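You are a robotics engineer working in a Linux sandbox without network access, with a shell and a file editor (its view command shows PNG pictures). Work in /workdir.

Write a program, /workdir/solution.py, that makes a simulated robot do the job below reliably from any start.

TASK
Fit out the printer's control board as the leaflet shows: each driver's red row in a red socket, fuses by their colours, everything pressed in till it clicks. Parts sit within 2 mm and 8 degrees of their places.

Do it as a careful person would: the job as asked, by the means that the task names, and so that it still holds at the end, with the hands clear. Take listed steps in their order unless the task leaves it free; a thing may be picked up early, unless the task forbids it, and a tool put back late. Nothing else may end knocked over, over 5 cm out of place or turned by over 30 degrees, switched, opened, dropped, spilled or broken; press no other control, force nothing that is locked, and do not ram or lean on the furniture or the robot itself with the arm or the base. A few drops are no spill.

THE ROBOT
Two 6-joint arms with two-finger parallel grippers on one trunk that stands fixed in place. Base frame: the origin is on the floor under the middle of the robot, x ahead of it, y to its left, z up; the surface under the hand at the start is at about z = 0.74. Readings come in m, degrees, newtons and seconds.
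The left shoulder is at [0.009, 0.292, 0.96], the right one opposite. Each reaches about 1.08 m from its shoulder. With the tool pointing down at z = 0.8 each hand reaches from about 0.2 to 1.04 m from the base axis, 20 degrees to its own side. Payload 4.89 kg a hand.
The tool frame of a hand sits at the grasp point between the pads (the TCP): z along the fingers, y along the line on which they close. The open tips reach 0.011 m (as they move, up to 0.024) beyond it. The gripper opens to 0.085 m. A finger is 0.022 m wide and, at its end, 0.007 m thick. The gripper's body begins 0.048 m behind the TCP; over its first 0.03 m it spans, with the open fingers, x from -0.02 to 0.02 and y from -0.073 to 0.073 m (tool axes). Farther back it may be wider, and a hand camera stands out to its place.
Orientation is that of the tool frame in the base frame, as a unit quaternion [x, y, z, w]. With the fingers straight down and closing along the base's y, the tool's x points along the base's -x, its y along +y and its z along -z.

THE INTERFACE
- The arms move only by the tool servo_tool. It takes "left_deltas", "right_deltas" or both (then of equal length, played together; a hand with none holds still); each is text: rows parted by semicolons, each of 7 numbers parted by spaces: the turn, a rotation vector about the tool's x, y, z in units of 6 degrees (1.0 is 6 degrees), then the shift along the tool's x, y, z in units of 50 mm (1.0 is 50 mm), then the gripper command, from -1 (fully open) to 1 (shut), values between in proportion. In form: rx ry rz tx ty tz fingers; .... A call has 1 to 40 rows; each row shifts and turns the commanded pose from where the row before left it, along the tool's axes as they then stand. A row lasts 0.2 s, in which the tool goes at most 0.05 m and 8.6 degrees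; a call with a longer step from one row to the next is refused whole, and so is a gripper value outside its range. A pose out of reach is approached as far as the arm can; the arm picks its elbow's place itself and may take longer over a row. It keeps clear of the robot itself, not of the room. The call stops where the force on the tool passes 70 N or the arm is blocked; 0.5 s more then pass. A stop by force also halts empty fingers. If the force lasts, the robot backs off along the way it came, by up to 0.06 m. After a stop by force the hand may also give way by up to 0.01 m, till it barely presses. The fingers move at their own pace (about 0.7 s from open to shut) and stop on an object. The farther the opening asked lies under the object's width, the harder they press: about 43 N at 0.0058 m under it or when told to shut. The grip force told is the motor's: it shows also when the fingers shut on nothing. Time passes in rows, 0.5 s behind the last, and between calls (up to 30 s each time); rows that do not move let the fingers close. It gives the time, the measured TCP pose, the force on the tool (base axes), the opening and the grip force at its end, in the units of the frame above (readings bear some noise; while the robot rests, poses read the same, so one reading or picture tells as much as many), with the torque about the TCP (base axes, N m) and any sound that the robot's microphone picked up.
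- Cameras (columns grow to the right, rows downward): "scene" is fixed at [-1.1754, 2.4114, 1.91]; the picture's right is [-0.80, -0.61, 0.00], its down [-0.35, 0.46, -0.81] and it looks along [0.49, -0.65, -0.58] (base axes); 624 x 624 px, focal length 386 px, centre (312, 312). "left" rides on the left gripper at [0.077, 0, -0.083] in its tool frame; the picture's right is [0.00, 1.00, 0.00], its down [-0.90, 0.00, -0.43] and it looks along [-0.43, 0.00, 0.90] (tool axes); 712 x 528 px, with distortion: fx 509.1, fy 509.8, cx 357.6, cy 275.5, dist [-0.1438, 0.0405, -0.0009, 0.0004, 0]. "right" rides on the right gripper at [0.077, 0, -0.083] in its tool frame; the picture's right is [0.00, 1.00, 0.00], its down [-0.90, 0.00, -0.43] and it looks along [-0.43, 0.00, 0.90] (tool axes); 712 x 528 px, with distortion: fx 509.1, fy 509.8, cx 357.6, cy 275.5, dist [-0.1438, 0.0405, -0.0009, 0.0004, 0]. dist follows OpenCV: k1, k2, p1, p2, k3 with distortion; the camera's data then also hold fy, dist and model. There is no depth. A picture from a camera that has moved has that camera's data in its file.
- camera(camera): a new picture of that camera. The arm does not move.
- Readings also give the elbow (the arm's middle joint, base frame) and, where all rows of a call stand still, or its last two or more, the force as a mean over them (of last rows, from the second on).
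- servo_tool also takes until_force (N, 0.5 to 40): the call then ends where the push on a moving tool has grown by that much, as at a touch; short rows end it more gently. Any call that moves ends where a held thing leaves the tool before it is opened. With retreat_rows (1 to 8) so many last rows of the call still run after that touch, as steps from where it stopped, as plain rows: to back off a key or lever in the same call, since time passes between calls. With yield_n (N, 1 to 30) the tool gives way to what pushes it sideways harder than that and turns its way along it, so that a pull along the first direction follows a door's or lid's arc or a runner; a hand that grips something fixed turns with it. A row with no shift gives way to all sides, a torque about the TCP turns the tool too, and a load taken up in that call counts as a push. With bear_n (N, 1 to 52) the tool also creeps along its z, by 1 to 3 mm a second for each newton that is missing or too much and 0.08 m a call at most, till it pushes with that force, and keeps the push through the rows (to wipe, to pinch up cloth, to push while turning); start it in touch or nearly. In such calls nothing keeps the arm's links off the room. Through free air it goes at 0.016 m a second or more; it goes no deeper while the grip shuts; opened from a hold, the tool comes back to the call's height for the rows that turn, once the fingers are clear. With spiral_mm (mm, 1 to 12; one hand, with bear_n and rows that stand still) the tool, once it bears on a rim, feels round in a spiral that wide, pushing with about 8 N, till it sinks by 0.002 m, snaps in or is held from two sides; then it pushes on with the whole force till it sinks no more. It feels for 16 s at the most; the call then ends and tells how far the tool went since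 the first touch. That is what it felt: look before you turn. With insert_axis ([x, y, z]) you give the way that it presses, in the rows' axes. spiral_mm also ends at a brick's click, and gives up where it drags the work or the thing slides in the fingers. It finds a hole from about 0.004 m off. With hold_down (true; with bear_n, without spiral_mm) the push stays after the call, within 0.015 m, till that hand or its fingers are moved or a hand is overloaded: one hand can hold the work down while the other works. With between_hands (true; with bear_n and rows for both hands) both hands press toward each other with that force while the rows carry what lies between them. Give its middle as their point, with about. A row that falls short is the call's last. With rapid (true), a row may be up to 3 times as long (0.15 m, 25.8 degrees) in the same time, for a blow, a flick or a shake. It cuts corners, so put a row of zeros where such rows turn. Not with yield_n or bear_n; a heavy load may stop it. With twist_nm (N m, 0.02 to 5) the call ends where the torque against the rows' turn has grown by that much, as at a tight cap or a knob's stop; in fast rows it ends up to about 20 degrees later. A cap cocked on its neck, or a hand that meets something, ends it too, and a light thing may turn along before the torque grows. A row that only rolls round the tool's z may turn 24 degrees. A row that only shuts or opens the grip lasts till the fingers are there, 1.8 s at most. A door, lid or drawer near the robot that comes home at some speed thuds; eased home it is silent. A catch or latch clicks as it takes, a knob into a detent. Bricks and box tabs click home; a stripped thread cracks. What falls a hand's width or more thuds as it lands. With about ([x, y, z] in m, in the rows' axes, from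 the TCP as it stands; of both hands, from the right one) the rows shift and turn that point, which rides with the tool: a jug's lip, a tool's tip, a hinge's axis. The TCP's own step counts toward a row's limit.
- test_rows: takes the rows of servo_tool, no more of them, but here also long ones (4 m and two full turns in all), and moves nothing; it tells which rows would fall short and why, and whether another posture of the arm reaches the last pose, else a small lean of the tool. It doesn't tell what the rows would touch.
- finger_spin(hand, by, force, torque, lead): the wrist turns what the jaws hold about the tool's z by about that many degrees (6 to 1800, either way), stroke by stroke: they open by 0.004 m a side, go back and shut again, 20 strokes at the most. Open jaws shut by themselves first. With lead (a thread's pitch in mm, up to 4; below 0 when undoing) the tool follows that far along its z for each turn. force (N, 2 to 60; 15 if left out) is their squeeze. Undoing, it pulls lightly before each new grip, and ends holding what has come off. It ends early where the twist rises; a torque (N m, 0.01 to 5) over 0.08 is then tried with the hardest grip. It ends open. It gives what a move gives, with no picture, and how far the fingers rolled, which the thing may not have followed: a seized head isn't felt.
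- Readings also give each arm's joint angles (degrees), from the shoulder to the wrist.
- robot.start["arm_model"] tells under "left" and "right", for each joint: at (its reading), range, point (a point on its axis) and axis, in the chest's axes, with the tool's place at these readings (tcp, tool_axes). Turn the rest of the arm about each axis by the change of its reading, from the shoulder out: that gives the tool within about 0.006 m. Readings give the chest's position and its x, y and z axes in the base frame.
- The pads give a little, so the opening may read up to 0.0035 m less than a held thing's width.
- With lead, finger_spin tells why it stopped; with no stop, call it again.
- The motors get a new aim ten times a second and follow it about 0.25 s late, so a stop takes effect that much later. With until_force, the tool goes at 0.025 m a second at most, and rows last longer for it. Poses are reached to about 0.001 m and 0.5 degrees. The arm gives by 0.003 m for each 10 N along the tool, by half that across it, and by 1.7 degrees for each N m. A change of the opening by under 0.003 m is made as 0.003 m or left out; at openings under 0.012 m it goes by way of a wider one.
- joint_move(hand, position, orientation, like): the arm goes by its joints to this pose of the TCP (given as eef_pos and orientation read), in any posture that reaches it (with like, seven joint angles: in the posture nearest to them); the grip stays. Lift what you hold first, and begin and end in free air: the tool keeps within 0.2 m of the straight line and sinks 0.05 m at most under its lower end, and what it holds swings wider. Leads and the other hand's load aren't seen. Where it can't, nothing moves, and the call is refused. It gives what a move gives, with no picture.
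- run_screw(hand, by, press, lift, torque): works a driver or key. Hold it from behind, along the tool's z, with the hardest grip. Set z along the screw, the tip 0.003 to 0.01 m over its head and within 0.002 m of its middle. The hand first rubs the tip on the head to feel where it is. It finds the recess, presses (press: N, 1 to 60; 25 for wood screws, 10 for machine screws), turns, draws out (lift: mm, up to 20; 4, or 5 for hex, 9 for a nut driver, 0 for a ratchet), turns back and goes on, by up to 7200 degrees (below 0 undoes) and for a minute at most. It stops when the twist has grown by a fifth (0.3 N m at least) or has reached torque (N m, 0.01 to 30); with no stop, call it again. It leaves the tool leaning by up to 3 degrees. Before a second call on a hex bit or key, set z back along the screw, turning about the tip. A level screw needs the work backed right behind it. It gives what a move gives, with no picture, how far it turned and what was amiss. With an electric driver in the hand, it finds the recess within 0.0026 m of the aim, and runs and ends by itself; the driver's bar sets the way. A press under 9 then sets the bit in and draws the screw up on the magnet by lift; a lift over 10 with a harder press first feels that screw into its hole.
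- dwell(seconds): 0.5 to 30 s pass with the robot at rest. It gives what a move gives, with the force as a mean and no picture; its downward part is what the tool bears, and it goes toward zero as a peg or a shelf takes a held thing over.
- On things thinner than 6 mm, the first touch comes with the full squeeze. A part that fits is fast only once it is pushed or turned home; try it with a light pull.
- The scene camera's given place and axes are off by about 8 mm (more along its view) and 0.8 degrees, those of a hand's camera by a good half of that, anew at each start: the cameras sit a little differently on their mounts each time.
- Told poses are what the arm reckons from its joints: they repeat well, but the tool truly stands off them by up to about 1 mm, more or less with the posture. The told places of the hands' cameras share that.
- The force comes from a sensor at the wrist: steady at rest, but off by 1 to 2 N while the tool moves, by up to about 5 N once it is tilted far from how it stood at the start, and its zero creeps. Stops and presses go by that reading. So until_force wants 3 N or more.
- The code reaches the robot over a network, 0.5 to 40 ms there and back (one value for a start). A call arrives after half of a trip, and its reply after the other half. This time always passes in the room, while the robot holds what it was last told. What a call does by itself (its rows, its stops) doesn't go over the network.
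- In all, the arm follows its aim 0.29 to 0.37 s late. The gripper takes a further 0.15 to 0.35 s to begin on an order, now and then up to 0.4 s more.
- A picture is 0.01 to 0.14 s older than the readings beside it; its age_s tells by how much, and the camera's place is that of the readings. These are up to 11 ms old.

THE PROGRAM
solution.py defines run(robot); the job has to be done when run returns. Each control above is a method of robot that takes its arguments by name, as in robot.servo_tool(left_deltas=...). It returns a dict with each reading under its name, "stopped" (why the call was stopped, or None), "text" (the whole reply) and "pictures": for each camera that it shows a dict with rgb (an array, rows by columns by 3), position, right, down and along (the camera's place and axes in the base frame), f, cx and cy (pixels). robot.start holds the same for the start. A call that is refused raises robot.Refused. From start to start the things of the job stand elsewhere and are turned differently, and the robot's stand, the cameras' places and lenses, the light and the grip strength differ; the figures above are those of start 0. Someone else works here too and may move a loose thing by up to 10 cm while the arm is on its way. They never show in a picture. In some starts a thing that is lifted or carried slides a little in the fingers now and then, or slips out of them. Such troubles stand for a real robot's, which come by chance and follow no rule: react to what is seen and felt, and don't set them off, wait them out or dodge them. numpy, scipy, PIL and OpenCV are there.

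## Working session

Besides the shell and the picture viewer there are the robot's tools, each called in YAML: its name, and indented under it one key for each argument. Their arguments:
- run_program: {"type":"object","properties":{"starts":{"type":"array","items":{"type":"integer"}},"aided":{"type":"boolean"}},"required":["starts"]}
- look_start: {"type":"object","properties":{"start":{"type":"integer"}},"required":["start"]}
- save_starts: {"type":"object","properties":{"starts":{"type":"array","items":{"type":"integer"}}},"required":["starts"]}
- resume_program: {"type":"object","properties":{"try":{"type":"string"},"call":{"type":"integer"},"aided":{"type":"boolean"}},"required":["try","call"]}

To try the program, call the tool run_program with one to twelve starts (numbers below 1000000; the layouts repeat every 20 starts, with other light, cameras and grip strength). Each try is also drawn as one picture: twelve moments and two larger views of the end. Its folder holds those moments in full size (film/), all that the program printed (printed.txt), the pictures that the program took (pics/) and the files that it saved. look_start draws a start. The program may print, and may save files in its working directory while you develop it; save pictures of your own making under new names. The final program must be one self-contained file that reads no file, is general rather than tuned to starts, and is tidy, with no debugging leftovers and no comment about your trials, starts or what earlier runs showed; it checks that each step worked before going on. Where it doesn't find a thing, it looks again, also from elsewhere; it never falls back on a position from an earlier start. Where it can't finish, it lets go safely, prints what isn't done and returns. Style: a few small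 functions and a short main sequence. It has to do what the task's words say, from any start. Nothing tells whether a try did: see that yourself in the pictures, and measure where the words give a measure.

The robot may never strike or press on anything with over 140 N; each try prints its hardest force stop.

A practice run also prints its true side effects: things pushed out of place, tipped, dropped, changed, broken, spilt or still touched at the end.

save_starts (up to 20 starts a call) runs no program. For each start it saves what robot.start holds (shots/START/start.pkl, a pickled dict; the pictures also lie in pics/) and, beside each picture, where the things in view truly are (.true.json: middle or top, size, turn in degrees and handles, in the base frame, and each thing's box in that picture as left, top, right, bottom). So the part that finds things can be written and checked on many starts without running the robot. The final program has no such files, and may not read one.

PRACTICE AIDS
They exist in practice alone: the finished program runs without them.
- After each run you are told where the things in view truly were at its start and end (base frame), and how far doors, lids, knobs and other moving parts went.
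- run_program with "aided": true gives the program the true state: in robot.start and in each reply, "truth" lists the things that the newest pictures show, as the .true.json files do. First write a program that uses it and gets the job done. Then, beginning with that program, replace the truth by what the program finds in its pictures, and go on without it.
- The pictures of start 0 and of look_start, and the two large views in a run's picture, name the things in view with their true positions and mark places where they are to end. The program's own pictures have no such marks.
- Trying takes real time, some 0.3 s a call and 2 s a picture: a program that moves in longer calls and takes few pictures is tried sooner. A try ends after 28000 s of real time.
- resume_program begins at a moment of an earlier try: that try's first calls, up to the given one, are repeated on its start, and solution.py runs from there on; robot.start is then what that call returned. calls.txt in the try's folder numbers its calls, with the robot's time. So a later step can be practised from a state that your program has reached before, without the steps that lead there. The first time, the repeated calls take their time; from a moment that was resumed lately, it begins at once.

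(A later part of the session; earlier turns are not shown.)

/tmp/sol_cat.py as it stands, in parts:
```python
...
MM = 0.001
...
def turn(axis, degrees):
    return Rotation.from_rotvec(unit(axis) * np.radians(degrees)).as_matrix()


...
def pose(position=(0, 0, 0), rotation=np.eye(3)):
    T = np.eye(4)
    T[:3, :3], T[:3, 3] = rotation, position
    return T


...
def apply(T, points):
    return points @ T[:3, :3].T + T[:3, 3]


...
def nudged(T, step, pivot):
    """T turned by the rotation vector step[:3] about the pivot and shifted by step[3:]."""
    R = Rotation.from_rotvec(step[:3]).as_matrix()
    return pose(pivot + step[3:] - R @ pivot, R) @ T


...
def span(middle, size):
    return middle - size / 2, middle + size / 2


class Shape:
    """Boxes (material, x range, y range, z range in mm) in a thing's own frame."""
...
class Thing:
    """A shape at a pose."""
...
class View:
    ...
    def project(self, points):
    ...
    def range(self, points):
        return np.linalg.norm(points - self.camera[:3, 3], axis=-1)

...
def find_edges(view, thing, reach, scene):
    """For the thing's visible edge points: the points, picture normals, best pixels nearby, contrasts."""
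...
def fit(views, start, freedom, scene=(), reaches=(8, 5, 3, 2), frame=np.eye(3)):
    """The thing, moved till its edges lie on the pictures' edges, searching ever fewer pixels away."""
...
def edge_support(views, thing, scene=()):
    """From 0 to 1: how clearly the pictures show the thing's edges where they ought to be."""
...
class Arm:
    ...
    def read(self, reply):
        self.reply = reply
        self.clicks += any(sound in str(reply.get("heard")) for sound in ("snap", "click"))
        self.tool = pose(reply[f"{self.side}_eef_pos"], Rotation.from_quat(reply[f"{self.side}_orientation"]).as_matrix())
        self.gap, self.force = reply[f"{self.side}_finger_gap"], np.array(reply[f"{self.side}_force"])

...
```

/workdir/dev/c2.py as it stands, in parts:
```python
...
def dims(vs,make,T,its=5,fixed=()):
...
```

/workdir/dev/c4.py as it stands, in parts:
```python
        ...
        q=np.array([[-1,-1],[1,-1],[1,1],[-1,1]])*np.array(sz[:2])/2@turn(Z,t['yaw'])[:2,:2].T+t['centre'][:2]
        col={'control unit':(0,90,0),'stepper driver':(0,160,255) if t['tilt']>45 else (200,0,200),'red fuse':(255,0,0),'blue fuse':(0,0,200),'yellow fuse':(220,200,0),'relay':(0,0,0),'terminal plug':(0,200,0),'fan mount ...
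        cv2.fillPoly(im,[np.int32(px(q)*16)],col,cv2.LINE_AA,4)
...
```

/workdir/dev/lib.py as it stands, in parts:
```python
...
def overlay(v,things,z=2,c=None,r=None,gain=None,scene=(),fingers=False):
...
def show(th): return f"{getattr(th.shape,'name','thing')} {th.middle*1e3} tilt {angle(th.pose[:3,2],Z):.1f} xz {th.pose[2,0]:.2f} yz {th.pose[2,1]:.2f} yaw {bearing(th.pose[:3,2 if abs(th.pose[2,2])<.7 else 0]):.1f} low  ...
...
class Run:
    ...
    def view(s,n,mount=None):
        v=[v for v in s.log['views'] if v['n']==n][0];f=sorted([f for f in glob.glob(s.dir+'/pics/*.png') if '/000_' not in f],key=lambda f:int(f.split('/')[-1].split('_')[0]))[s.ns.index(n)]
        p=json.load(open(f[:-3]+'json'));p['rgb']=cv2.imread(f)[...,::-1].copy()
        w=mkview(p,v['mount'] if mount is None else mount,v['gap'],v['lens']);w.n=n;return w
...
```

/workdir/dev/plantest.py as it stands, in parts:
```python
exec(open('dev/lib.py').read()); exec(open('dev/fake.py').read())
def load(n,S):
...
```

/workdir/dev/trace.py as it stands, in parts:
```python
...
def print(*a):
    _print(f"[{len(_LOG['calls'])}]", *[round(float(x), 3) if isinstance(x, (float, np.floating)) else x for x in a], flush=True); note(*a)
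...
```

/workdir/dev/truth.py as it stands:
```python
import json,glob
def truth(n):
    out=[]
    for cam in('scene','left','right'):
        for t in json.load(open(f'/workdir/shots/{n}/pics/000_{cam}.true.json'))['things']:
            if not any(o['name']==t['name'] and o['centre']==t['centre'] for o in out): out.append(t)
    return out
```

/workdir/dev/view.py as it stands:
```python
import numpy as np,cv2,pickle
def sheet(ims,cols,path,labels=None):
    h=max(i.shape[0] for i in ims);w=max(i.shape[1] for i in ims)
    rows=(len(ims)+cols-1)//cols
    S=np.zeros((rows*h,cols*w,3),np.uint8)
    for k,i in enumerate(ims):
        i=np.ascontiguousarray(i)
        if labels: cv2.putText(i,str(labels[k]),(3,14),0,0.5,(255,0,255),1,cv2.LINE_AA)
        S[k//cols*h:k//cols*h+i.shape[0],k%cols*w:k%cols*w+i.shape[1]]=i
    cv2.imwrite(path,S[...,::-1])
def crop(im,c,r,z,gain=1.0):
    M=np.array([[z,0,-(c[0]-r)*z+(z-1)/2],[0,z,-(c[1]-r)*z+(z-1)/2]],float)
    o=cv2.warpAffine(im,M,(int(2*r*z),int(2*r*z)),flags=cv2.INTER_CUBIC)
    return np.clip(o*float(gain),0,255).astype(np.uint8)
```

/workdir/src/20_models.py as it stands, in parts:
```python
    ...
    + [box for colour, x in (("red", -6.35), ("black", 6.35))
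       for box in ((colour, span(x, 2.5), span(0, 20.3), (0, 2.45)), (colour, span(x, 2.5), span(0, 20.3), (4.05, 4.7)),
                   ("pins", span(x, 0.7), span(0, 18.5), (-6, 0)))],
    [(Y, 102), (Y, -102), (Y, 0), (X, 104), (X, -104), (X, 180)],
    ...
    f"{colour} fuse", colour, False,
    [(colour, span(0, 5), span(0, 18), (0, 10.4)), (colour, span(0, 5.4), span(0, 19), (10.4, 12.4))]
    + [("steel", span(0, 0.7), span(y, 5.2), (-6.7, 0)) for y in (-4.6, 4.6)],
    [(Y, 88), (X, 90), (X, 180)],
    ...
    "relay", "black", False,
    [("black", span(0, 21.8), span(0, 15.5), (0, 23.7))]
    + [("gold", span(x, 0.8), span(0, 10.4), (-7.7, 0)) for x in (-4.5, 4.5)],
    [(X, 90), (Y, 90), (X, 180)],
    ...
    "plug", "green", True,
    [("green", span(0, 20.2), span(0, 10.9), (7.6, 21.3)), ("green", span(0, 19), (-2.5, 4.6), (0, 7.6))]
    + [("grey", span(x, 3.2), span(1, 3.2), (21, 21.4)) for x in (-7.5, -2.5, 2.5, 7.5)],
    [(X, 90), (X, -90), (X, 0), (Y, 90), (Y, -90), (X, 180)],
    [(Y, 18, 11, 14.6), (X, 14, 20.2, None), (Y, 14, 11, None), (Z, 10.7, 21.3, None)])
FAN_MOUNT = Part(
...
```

View /workdir/v/a.png

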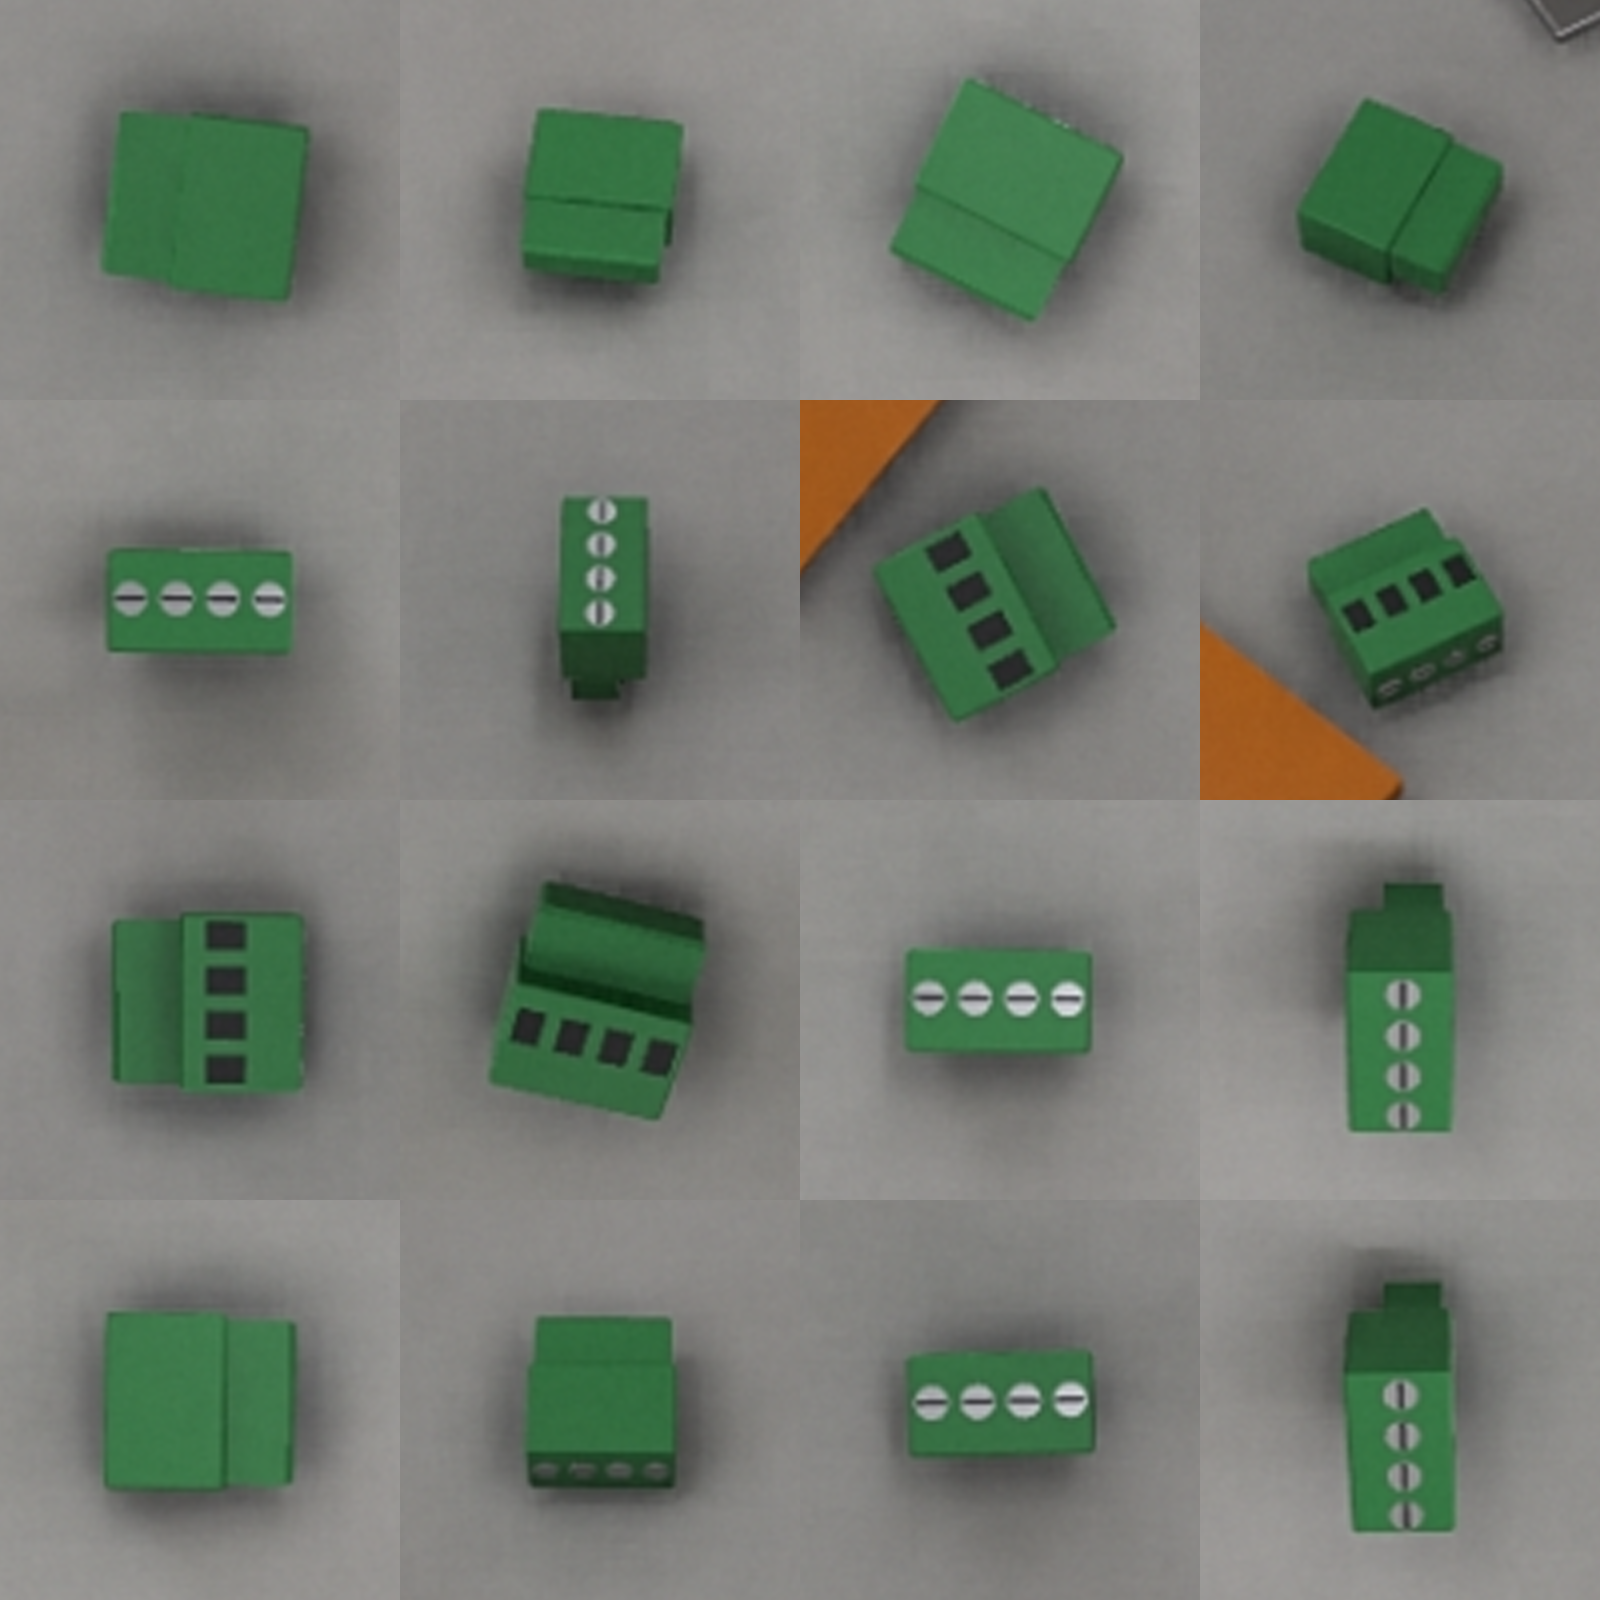

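```bash
cd /workdir; cat > dev/dims.py <<'E'
exec(open('dev/lib.py').read())
def refine(make,p0,samples,prior=0.7,rounds=3,freedom=(3,3,3,1,1,1)):
    """make(p)->boxes; samples: list of [views,pose,scene]"""
    p=np.array(p0,float)
    for it in range(rounds):
        S=Shape(make(p)); data=[]
        for s in samples:
            th=fit(s[0],Thing(S,s[1]),freedom,s[2],(3,2)); s[1]=th.pose
            E=[]
            for v in s[0]:
                own,nrm,pix,con=find_edges(v,th,2,s[2])
                inside=((own[:,None]>=S.low-1e-9)&(own[:,None]<=S.high+1e-9)).all(2)
                onedge=((np.abs(own[:,None]-S.low)<1e-9)|(np.abs(own[:,None]-S.high)<1e-9)).sum(2)
                b=(inside*onedge).argmax(1); t=(own-S.low[b])/(S.high[b]-S.low[b])
                E.append((v,b,t,nrm,pix,np.clip(con/0.25,0,0.5)))
            data.append(E)
        def res(x):
            S2=Shape(make(x[:len(p)])); out=[(x[:len(p)]-p0)/prior]
            for k,(s,E) in enumerate(zip(samples,data)):
                d=x[len(p)+6*k:len(p)+6*k+6]; T=nudged(s[1],np.r_[np.radians(d[:3]),d[3:]*MM],s[1][:3,3]); out.append(d/3)
                for v,b,t,nrm,pix,w in E:
                    e=((v.project(apply(T,S2.low[b]+t*(S2.high[b]-S2.low[b])))-pix)*nrm).sum(1)/0.5
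                    out.append(w*np.sign(e)*np.sqrt(np.log1p(e**2)))
            return np.concatenate(out)
        r=least_squares(res,np.r_[p,np.zeros(6*len(samples))],max_nfev=15); p=r.x[:len(p)]
        for k,s in enumerate(samples):
            d=r.x[len(p)+6*k:len(p)+6*k+6]; s[1]=nudged(s[1],np.r_[np.radians(d[:3]),d[3:]*MM],s[1][:3,3])
        print(p,r.cost)
    S=Shape(make(p))
    for s in samples: th=Thing(S,s[1]); print(show(th),round(edge_support(s[0],th,s[2]),2))
    return p
def inspected(R,name):
    out=[]
    for n,tag,things,more in R.log['notes']:
        if tag=='inspect' and things and name in things[0][0] and more['score']>0.8:
            out.append([[R.view(k) for k in [m for m in R.ns if m<=n][-2:]],things[0][2].copy(),()]); out[-1].append(n)
    return out
E
cat > /tmp/a.py <<'E'
exec(open('dev/dims.py').read())
R=Run('016_start0'); S=inspected(R,'plug')
for s in S:
    if s[3]==1064: s[1]=s[1]@pose(rotation=turn(Z,180))
def make(p):
    bx,by,z1,z2,nx,ny0,ny1,sy,sw,hw,h0,h1,pitch=p
    return ([("green",span(0,bx),span(0,by),(z1,z2)),("green",span(0,nx),(ny0,ny1),(0,z1))]
      +[("grey",span(x*pitch,sw),span(sy,sw),(z2-.3,z2+.1)) for x in(-1.5,-.5,.5,1.5)]
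      +[("black",span(x*pitch,hw),(-by/2-.05,-by/2+1),(h0,h1)) for x in(-1.5,-.5,.5,1.5)])
p=refine(make,[20.2,10.9,7.6,21.3,19,-2.5,4.6,0.5,3.3,3.2,10.3,14.5,5.08],S)
ims=[]
for s in S[:8]:
    th=Thing(Shape(make(p)),s[1])
    for v in s[0]: ims.append(overlay(v,[th],4,v.project(th.middle).round().astype(int),50))
cv2.imwrite('v/a.png',np.vstack([np.hstack(ims[i:i+4]) for i in range(0,16,4)])[...,::-1])
E
time python3 /tmp/a.py
```

```text
[20.526 11.318  7.58  21.751 19.01  -2.055  4.629  0.463  3.281  3.187 10.552 15.106  5.098] 214.13014052169552
[20.547 11.307  7.831 22.052 18.985 -1.974  4.517  0.463  3.278  3.186 10.928 15.499  5.094] 238.98572771243016
[20.54  11.304  8.037 22.123 19.002 -1.933  4.474  0.459  3.285  3.181 11.045 15.621  5.096] 243.1299761054276
thing [ 642.545 -378.946  745.481] tilt 89.2 xz 0.02 yz 1.00 yaw -97.3 low -0.4 0.83
thing [ 703.607 -264.25   745.554] tilt 92.4 xz -0.01 yz 1.00 yaw 32.0 low -0.6 0.79
thing [ 664.224 -484.391  751.137] tilt 2.6 xz -0.04 yz 0.01 yaw 90.0 low -0.4 0.81
thing [ 658.25  -230.798  745.77 ] tilt 88.9 xz -0.01 yz -1.00 yaw -168.3 low -0.1 0.83
thing [ 661.397 -278.923  745.653] tilt 91.7 xz -0.00 yz -1.00 yaw 179.0 low -0.4 0.79
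thing [ 659.751 -278.848  750.825] tilt 0.7 xz -0.00 yz 0.01 yaw -1.6 low -0.3 0.82
thing [ 659.013 -278.313  751.615] tilt 0.4 xz -0.01 yz 0.00 yaw -1.6 low 0.4 0.84
thing [ 658.052 -261.649  745.971] tilt 89.3 xz -0.04 yz 1.00 yaw 163.8 low -0.1 0.89
thing [ 665.166 -275.266  750.513] tilt 0.4 xz 0.01 yz 0.01 yaw 0.2 low -0.7 0.87
real	0m9.538s
user	0m14.631s
sys	0m0.301s
```

```bash
cd /workdir; cat > /tmp/a.py <<'E'
exec(open('dev/dims.py').read())
R=Run('016_start0'); ims=[]
def pics(S,make,p,n):
    for s in S[:n]:
        th=Thing(Shape(make(p)),s[1])
        for v in s[0]: ims.append(overlay(v,[th],4,v.project(th.middle).round().astype(int),50))
print('fuse'); S=inspected(R,'blue fuse')
def make(p):
    bx,by,z1,hx,hy,z2,sy,sw,d=p
    return [("blue",span(0,bx),span(0,by),(0,z1)),("blue",span(0,hx),span(0,hy),(z1,z2))]+[("steel",span(0,.7),span(y,sw),(-d,0)) for y in(-sy,sy)]
p=refine(make,[5,18,10.4,5.4,19,12.4,4.6,5.2,6.7],S); pics(S,make,p,3)
print('relay'); S=inspected(R,'relay')
def make(p):
    bx,by,z,sx,sw,d=p
    return [("black",span(0,bx),span(0,by),(0,z))]+[("gold",span(x,.8),span(0,sw),(-d,0)) for x in(-sx,sx)]
p=refine(make,[21.8,15.5,23.7,4.5,10.4,7.7],S); pics(S,make,p,3)
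print('driver'); S=inspected(R,'driver')
def make(p):
    bx,by,z0,z1,hx,hy,z2,px,rw,ry,pl,d,rz=p
    return ([("white", span(0, bx), span(0, by), (z0, z1)), ("blue", span(0, hx), span(0, hy), (z1, z2))]
    + [box for colour, x in (("red", -px), ("black", px))
       for box in ((colour, span(x, rw), span(0, ry), (0, z0)), (colour, span(x, rw), span(0, ry), (z1, rz)),
                   ("pins", span(x, 0.7), span(0, pl), (-d, 0)))])
p=refine(make,[15.2,20.3,2.45,4.05,10,14,17,6.35,2.5,20.3,18.5,6,4.7],S); pics(S,make,p,2)
cv2.imwrite('v/a.png',np.vstack([np.hstack(ims[i:i+4]) for i in range(0,16,4)])[...,::-1])
E
time python3 /tmp/a.py
```

```text
fuse
[ 3.834 18.671 10.492  5.44  18.953 12.697  4.641  5.283  6.484] 98.12612693944114
[ 3.846 18.696 10.494  5.403 18.994 12.718  4.65   5.292  6.48 ] 99.14770363620183
[ 3.854 18.7   10.493  5.397 19.009 12.719  4.652  5.296  6.482] 100.85517504570785
thing [ 699.01  -392.044  742.737] tilt 85.7 xz -1.00 yz -0.01 yaw -89.2 low 0.5 0.93
thing [663.363 -64.999 742.404] tilt 89.2 xz -1.00 yz -0.01 yaw 179.0 low -0.3 0.9
thing [663.302 -63.519 743.425] tilt 88.0 xz -1.00 yz 0.00 yaw 178.2 low 1.0 0.85
thing [618.02   -3.808 743.524] tilt 87.3 xz -1.00 yz -0.03 yaw -85.0 low 0.9 0.87
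thing [605.695  10.954 743.134] tilt 87.9 xz -1.00 yz -0.02 yaw -155.3 low 0.5 0.81
thing [605.063  10.913 742.953] tilt 87.8 xz -1.00 yz -0.03 yaw -155.5 low 0.3 0.82
thing [605.496  11.55  743.416] tilt 88.2 xz -1.00 yz -0.03 yaw -155.6 low 0.6 0.78
relay
[22.01  14.968 24.028  4.539  9.845  7.728] 224.38544011349316
[22.027 14.857 24.079  4.591  9.529  7.793] 222.72584838848064
[22.02  14.94  24.046  4.626  9.551  7.802] 232.89689669571342
thing [ 759.733 -448.43   747.974] tilt 88.3 xz -0.03 yz 1.00 yaw 33.5 low -0.1 0.81
thing [663.074 116.872 748.419] tilt 91.3 xz 0.06 yz 1.00 yaw 179.9 low -0.0 0.69
thing [661.448 118.218 747.873] tilt 90.9 xz 0.00 yz 1.00 yaw 178.3 low 0.2 0.79
thing [662.028 119.027 748.703] tilt 85.8 xz 0.04 yz 1.00 yaw 177.4 low 0.2 0.79
thing [664.767 119.259 748.062] tilt 91.1 xz 0.02 yz 1.00 yaw 176.4 low 0.1 0.81
thing [672.203 120.084 747.679] tilt 90.6 xz 0.00 yz 1.00 yaw 175.5 low -0.0 0.78
thing [669.625 119.316 748.751] tilt 86.0 xz 0.02 yz 1.00 yaw 175.6 low 0.5 0.75
driver
[15.21  20.491  2.526  4.151  9.962 13.995 17.05   6.337  2.62  20.383 18.994  5.947  5.177] 45.01642921295958
[14.986 20.606  2.534  4.157  9.959 13.966 17.058  6.336  2.597 20.319 19.003  5.948  5.183] 45.3414755367155
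[15.044 20.664  2.531  4.158  9.961 14.027 17.066  6.332  2.607 20.33  19.018  5.941  5.183] 45.148242998713634
thing [713.26  -37.502 746.675] tilt 102.0 xz 0.98 yz -0.03 yaw 155.6 low -1.0 0.89
thing [662.634 -63.333 751.979] tilt 0.5 xz -0.00 yz -0.01 yaw 178.3 low 0.4 0.87
real	0m10.357s
user	0m16.753s
sys	0m0.299s
```

View /workdir/v/a.png

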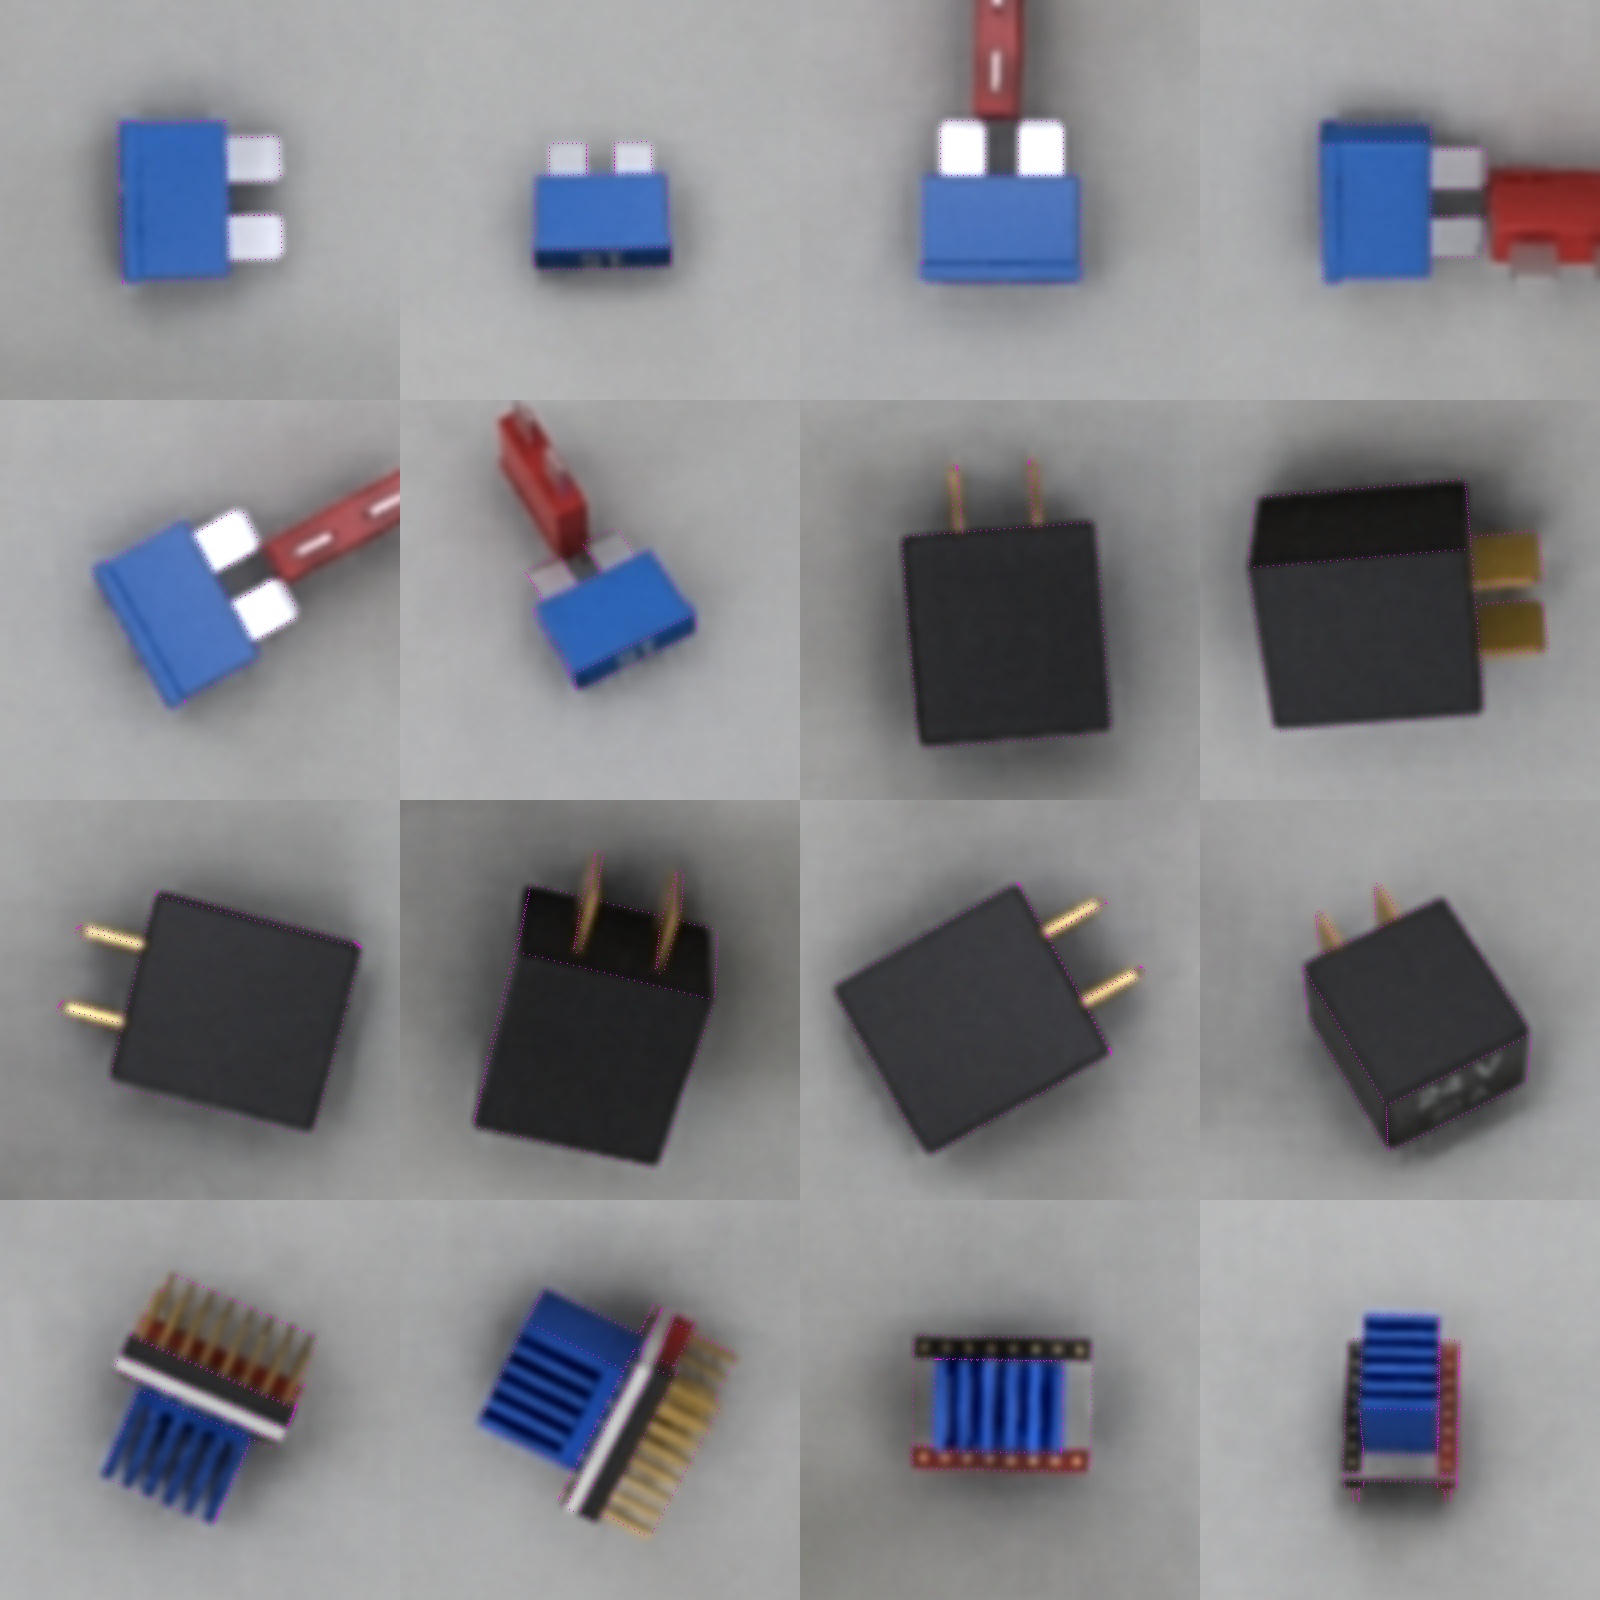

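```bash
cd /workdir; python3 - <<'E'
import re
p='src/20_models.py'; s=open(p).read()
s=s.replace('''    [(colour, span(0, 5), span(0, 18), (0, 10.4)), (colour, span(0, 5.4), span(0, 19), (10.4, 12.4))]
    + [("steel", span(0, 0.7), span(y, 5.2), (-6.7, 0)) for y in (-4.6, 4.6)],''','''    [(colour, span(0, 4.8), span(0, 18.6), (0, 10.5)), (colour, span(0, 5.5), span(0, 19), (10.5, 12.6))]
    + [("steel", span(0, 0.7), span(y, 5.2), (-6.5, 0)) for y in (-4.65, 4.65)],''')
s=s.replace('''    [("black", span(0, 21.8), span(0, 15.5), (0, 23.7))]
    + [("gold", span(x, 0.8), span(0, 10.4), (-7.7, 0)) for x in (-4.5, 4.5)],''','''    [("black", span(0, 22), span(0, 15.5), (0, 24))]
    + [("gold", span(x, 0.8), span(0, 9.8), (-7.9, 0)) for x in (-4.55, 4.55)],''')
s=s.replace('''    [("green", span(0, 20.2), span(0, 10.9), (7.6, 21.3)), ("green", span(0, 19), (-2.5, 4.6), (0, 7.6))]
    + [("grey", span(x, 3.2), span(1, 3.2), (21, 21.4)) for x in (-7.5, -2.5, 2.5, 7.5)],''','''    [("green", span(0, 20.4), span(0, 11.2), (8, 22)), ("green", span(0, 19), (-2, 4.5), (0, 8))]
    + [box for x in (-7.62, -2.54, 2.54, 7.62) for box in (("steel", span(x, 3.3), span(0.45, 3.3), (21.7, 22.1)),
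                                                           ("black", span(x, 3.2), (-5.65, -4.6), (11, 15.5)))],''')
s=s.replace('''[(Y, 18, 11, 14.6), (X, 14, 20.2, None), (Y, 14, 11, None), (Z, 10.7, 21.3, None)]''','''[(Y, 18.5, 11.2, 14.6), (X, 14, 20.4, None), (Y, 14, 11.2, None), (Z, 11, 22, None)]''')
s=s.replace('(4.05, 4.7)','(4.05, 5)').replace('span(0, 18.5), (-6, 0)','span(0, 18.8), (-6, 0)')
open(p,'w').write(s)
E
grep -E "sight" runs/016_start0/notes.txt | sed -n '1,45p' | cut -c1-170
cat > /tmp/a.py <<'E'
exec(open('dev/lib.py').read())
R=Run('016_start0'); ims=[]
for n in (73,308,678,745,815,825,1137,1440):
    m=min([x[0] for x in R.log['notes'] if x[1]=='sight'],key=lambda k:abs(k-n))
    held,board=R.things('sight',m); v=R.view(m); print(m,held.shape.name)
    c=v.project(held.middle).round().astype(int)-(0,25)
    ims.append(overlay(v,[held,board],2,c,120,scene=[held,board]))
cv2.imwrite('v/a.png',np.vstack([np.hstack(ims[i:i+4]) for i in range(0,8,4)])[...,::-1])
E
python3 /tmp/a.py
```

```text
[71] sight held [ 1.75  0.26 -0.46] [-0.52 -0.81  0.65] 0.788 board [-0.72  1.05  0.26] -0.053 0.569
[74] sight held [-0.24  0.02  0.42] [-0.03  0.12  0.04] 0.657 board [-0.12  0.11 -0.01] 0.042 0.509
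[310] sight held [-0.49  0.41 -0.76] [-0.31 -1.82  0.3 ] 0.608 board [-0.53 -0.46  0.47] 0.015 0.657
[313] sight held [ 1.05 -0.04 -1.52] [-0.3   0.14  0.7 ] 0.805 board [ 0.26 -0.11  0.15] -0.02 0.64
[323] sight held [ 0.22 -0.01 -0.37] [ 0.08 -0.12  0.19] 0.819 board [-0.28  0.19  0.14] 0.014 0.64
[330] sight held [ 0.39  0.01 -0.32] [ 0.22  1.81 -0.12] 0.68 board [ 0.1  -0.32 -0.06] 0.016 0.644
[467] sight held [ 1.25  0.25 -2.07] [-0.11 -0.46  0.38] 0.715 board [-0.94  0.15  0.55] 0.032 0.644
[470] sight held [ 0.68  0.04 -1.1 ] [ 0.   -0.8   0.15] 0.793 board [ 0.01 -0.01  0.07] -0.045 0.613
[478] sight held [ 0.29  0.03 -0.45] [ 0.01 -0.37  0.03] 0.758 board [-0.11  0.2   0.2 ] 0.028 0.625
[483] sight held [-0.12  0.03  0.18] [-0.08  0.09 -0.04] 0.779 board [ 0.14 -0.05 -0.08] -0.022 0.621
[538] sight held [ 1.3   0.24 -0.49] [-0.1  -0.86  0.27] 0.737 board [-0.58  0.26  0.77] 0.06 0.675
[541] sight held [ 0.28  0.03 -0.85] [ 0.01 -1.83 -0.02] 0.685 board [-0.16 -0.01  0.19] -0.033 0.61
[548] sight held [ 0.25  0.06 -0.34] [-0.09 -0.16 -0.04] 0.676 board [ 0.14 -0.03 -0.  ] -0.02 0.617
[554] sight held [ 0.1  -0.01 -0.19] [ 0.04 -0.23  0.01] 0.675 board [ 0.    0.26 -0.06] 0.002 0.626
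[611] sight held [ 0.53  0.24 -1.25] [-0.14 -1.11  0.28] 0.839 board [-0.78  0.08  0.44] 0.076 0.647
[614] sight held [ 0.32  0.09 -0.49] [-0.18 -0.28  0.03] 0.775 board [-0.03  0.12 -0.01] -0.071 0.61
[623] sight held [ 0.1   0.03 -0.15] [-0.11 -0.04 -0.02] 0.777 board [ 0.12 -0.1   0.1 ] -0.009 0.609
[632] sight held [-0.04 -0.   -0.  ] [-0.02 -0.26 -0.1 ] 0.773 board [ 0.05 -0.07 -0.02] 0.008 0.62
[675] sight held [ 0.57  0.04 -1.01] [0.16 6.4  0.01] 0.702 board [ 0.18 -0.38 -0.61] -0.055 0.57
[678] sight held [ 0.23 -0.06 -0.25] [-0.15  0.17  0.28] 0.65 board [ 0.09 -0.01 -0.25] -0.093 0.544
[688] sight held [ 0.09 -0.01 -0.11] [ 0.16 -0.02  0.24] 0.683 board [-0.04  0.15  0.31] 0.116 0.565
[693] sight held [-0.03  0.01  0.02] [ 0.26 -0.02  0.23] 0.658 board [ 0.18 -0.2  -0.06] 0.094 0.57
[746] sight held [0.96 0.04 0.52] [-0.01  5.01  0.17] 0.708 board [-0.64 -0.4   0.22] -0.051 0.575
[749] sight held [ 0.16 -0.05 -0.25] [0.05 0.04 0.11] 0.669 board [0.14 0.02 0.2 ] -0.072 0.546
[755] sight held [-0.01  0.04  0.01] [ 0.03 -0.02  0.01] 0.667 board [ 0.17  0.2  -0.01] 0.112 0.582
[763] sight held [-0.1  -0.02  0.09] [ 0.22 -0.09  0.14] 0.67 board [-0.01 -0.1   0.03] 0.068 0.574
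[817] sight held [ 0.51 -0.02  2.3 ] [0.13 7.65 0.14] 0.714 board [ 0.99 -0.39  0.23] 0.101 0.547
[820] sight held [-0.17 -0.03  0.06] [ 0.08 -6.53  0.02] 0.876 board [ 0.31  0.18 -0.24] -0.011 0.607
[825] sight held [ 0.9   0.05 -0.43] [-0.15  7.72  0.34] 0.496 board [0.03 0.18 0.1 ] -0.078 0.519
[835] sight held [-0.78  0.08  0.43] [-0.09 -0.88 -0.04] 0.543 board [-0.02  0.08 -0.03] 0.06 0.611
[889] sight held [1.5 0.  0.7] [0.05 4.94 0.02] 0.67 board [-0.72 -0.08  0.31] -0.038 0.567
[892] sight held [ 0.12 -0.03 -0.18] [-0.02  0.05  0.12] 0.66 board [ 0.05 -0.1  -0.28] -0.023 0.555
[902] sight held [ 0.09  0.01 -0.09] [0.02 0.1  0.1 ] 0.666 board [-0.2  -0.13  0.14] 0.059 0.57
[909] sight held [-0.05  0.01  0.04] [ 0.04 -0.03  0.08] 0.664 board [ 0.62  0.2  -0.16] 0.1 0.579
[958] sight held [ 0.59 -0.05 -1.07] [-0.05  4.59  0.1 ] 0.678 board [-0.41 -0.46  0.19] -0.027 0.557
[961] sight held [ 0.27 -0.   -0.32] [0.09 0.03 0.03] 0.648 board [-0.46 -0.01  0.07] -0.024 0.563
[971] sight held [ 0.01 -0.   -0.01] [0.03 0.01 0.11] 0.656 board [ 0.15 -0.01 -0.22] 0.082 0.583
[976] sight held [-0.01  0.01  0.01] [-0.    0.1   0.05] 0.67 board [ 0.12 -0.1   0.17] 0.053 0.593
[1025] sight held [ 0.28 -0.11  1.54] [-0.12  0.68  0.26] 0.76 board [-0.67 -0.35  0.35] 0.03 0.558
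[1028] sight held [ 0.23  0.02 -0.08] [-0.06  6.39  0.18] 0.625 board [-0.05 -0.17  0.04] 0.024 0.524
[1038] sight held [-0.08 -0.04 -0.08] [ 0.04 -6.59  0.05] 0.757 board [ 0.04  0.09 -0.27] 0.008 0.56
[1043] sight held [0.11 0.08 0.04] [ 0.05  6.59 -0.04] 0.602 board [ 0.19 -0.07  0.18] 0.109 0.54
[1134] sight held [-1.19 -0.22 -1.24] [-0.93 -0.42  0.19] 0.703 board [0.36 0.11 0.13] 0.044 0.654
[1137] sight held [ 0.69  0.06 -1.08] [-0.33 -0.5   0.24] 0.703 board [-0.11  0.04  0.25] 0.035 0.608
[1144] sight held [ 0.08 -0.06 -0.09] [0.09 0.02 0.11] 0.707 board [-0.19  0.14  0.05] -0.002 0.614
74 driver
310 blue fuse
678 relay
746 relay
817 relay
825 relay
1137 plug
1441 fan mount
```

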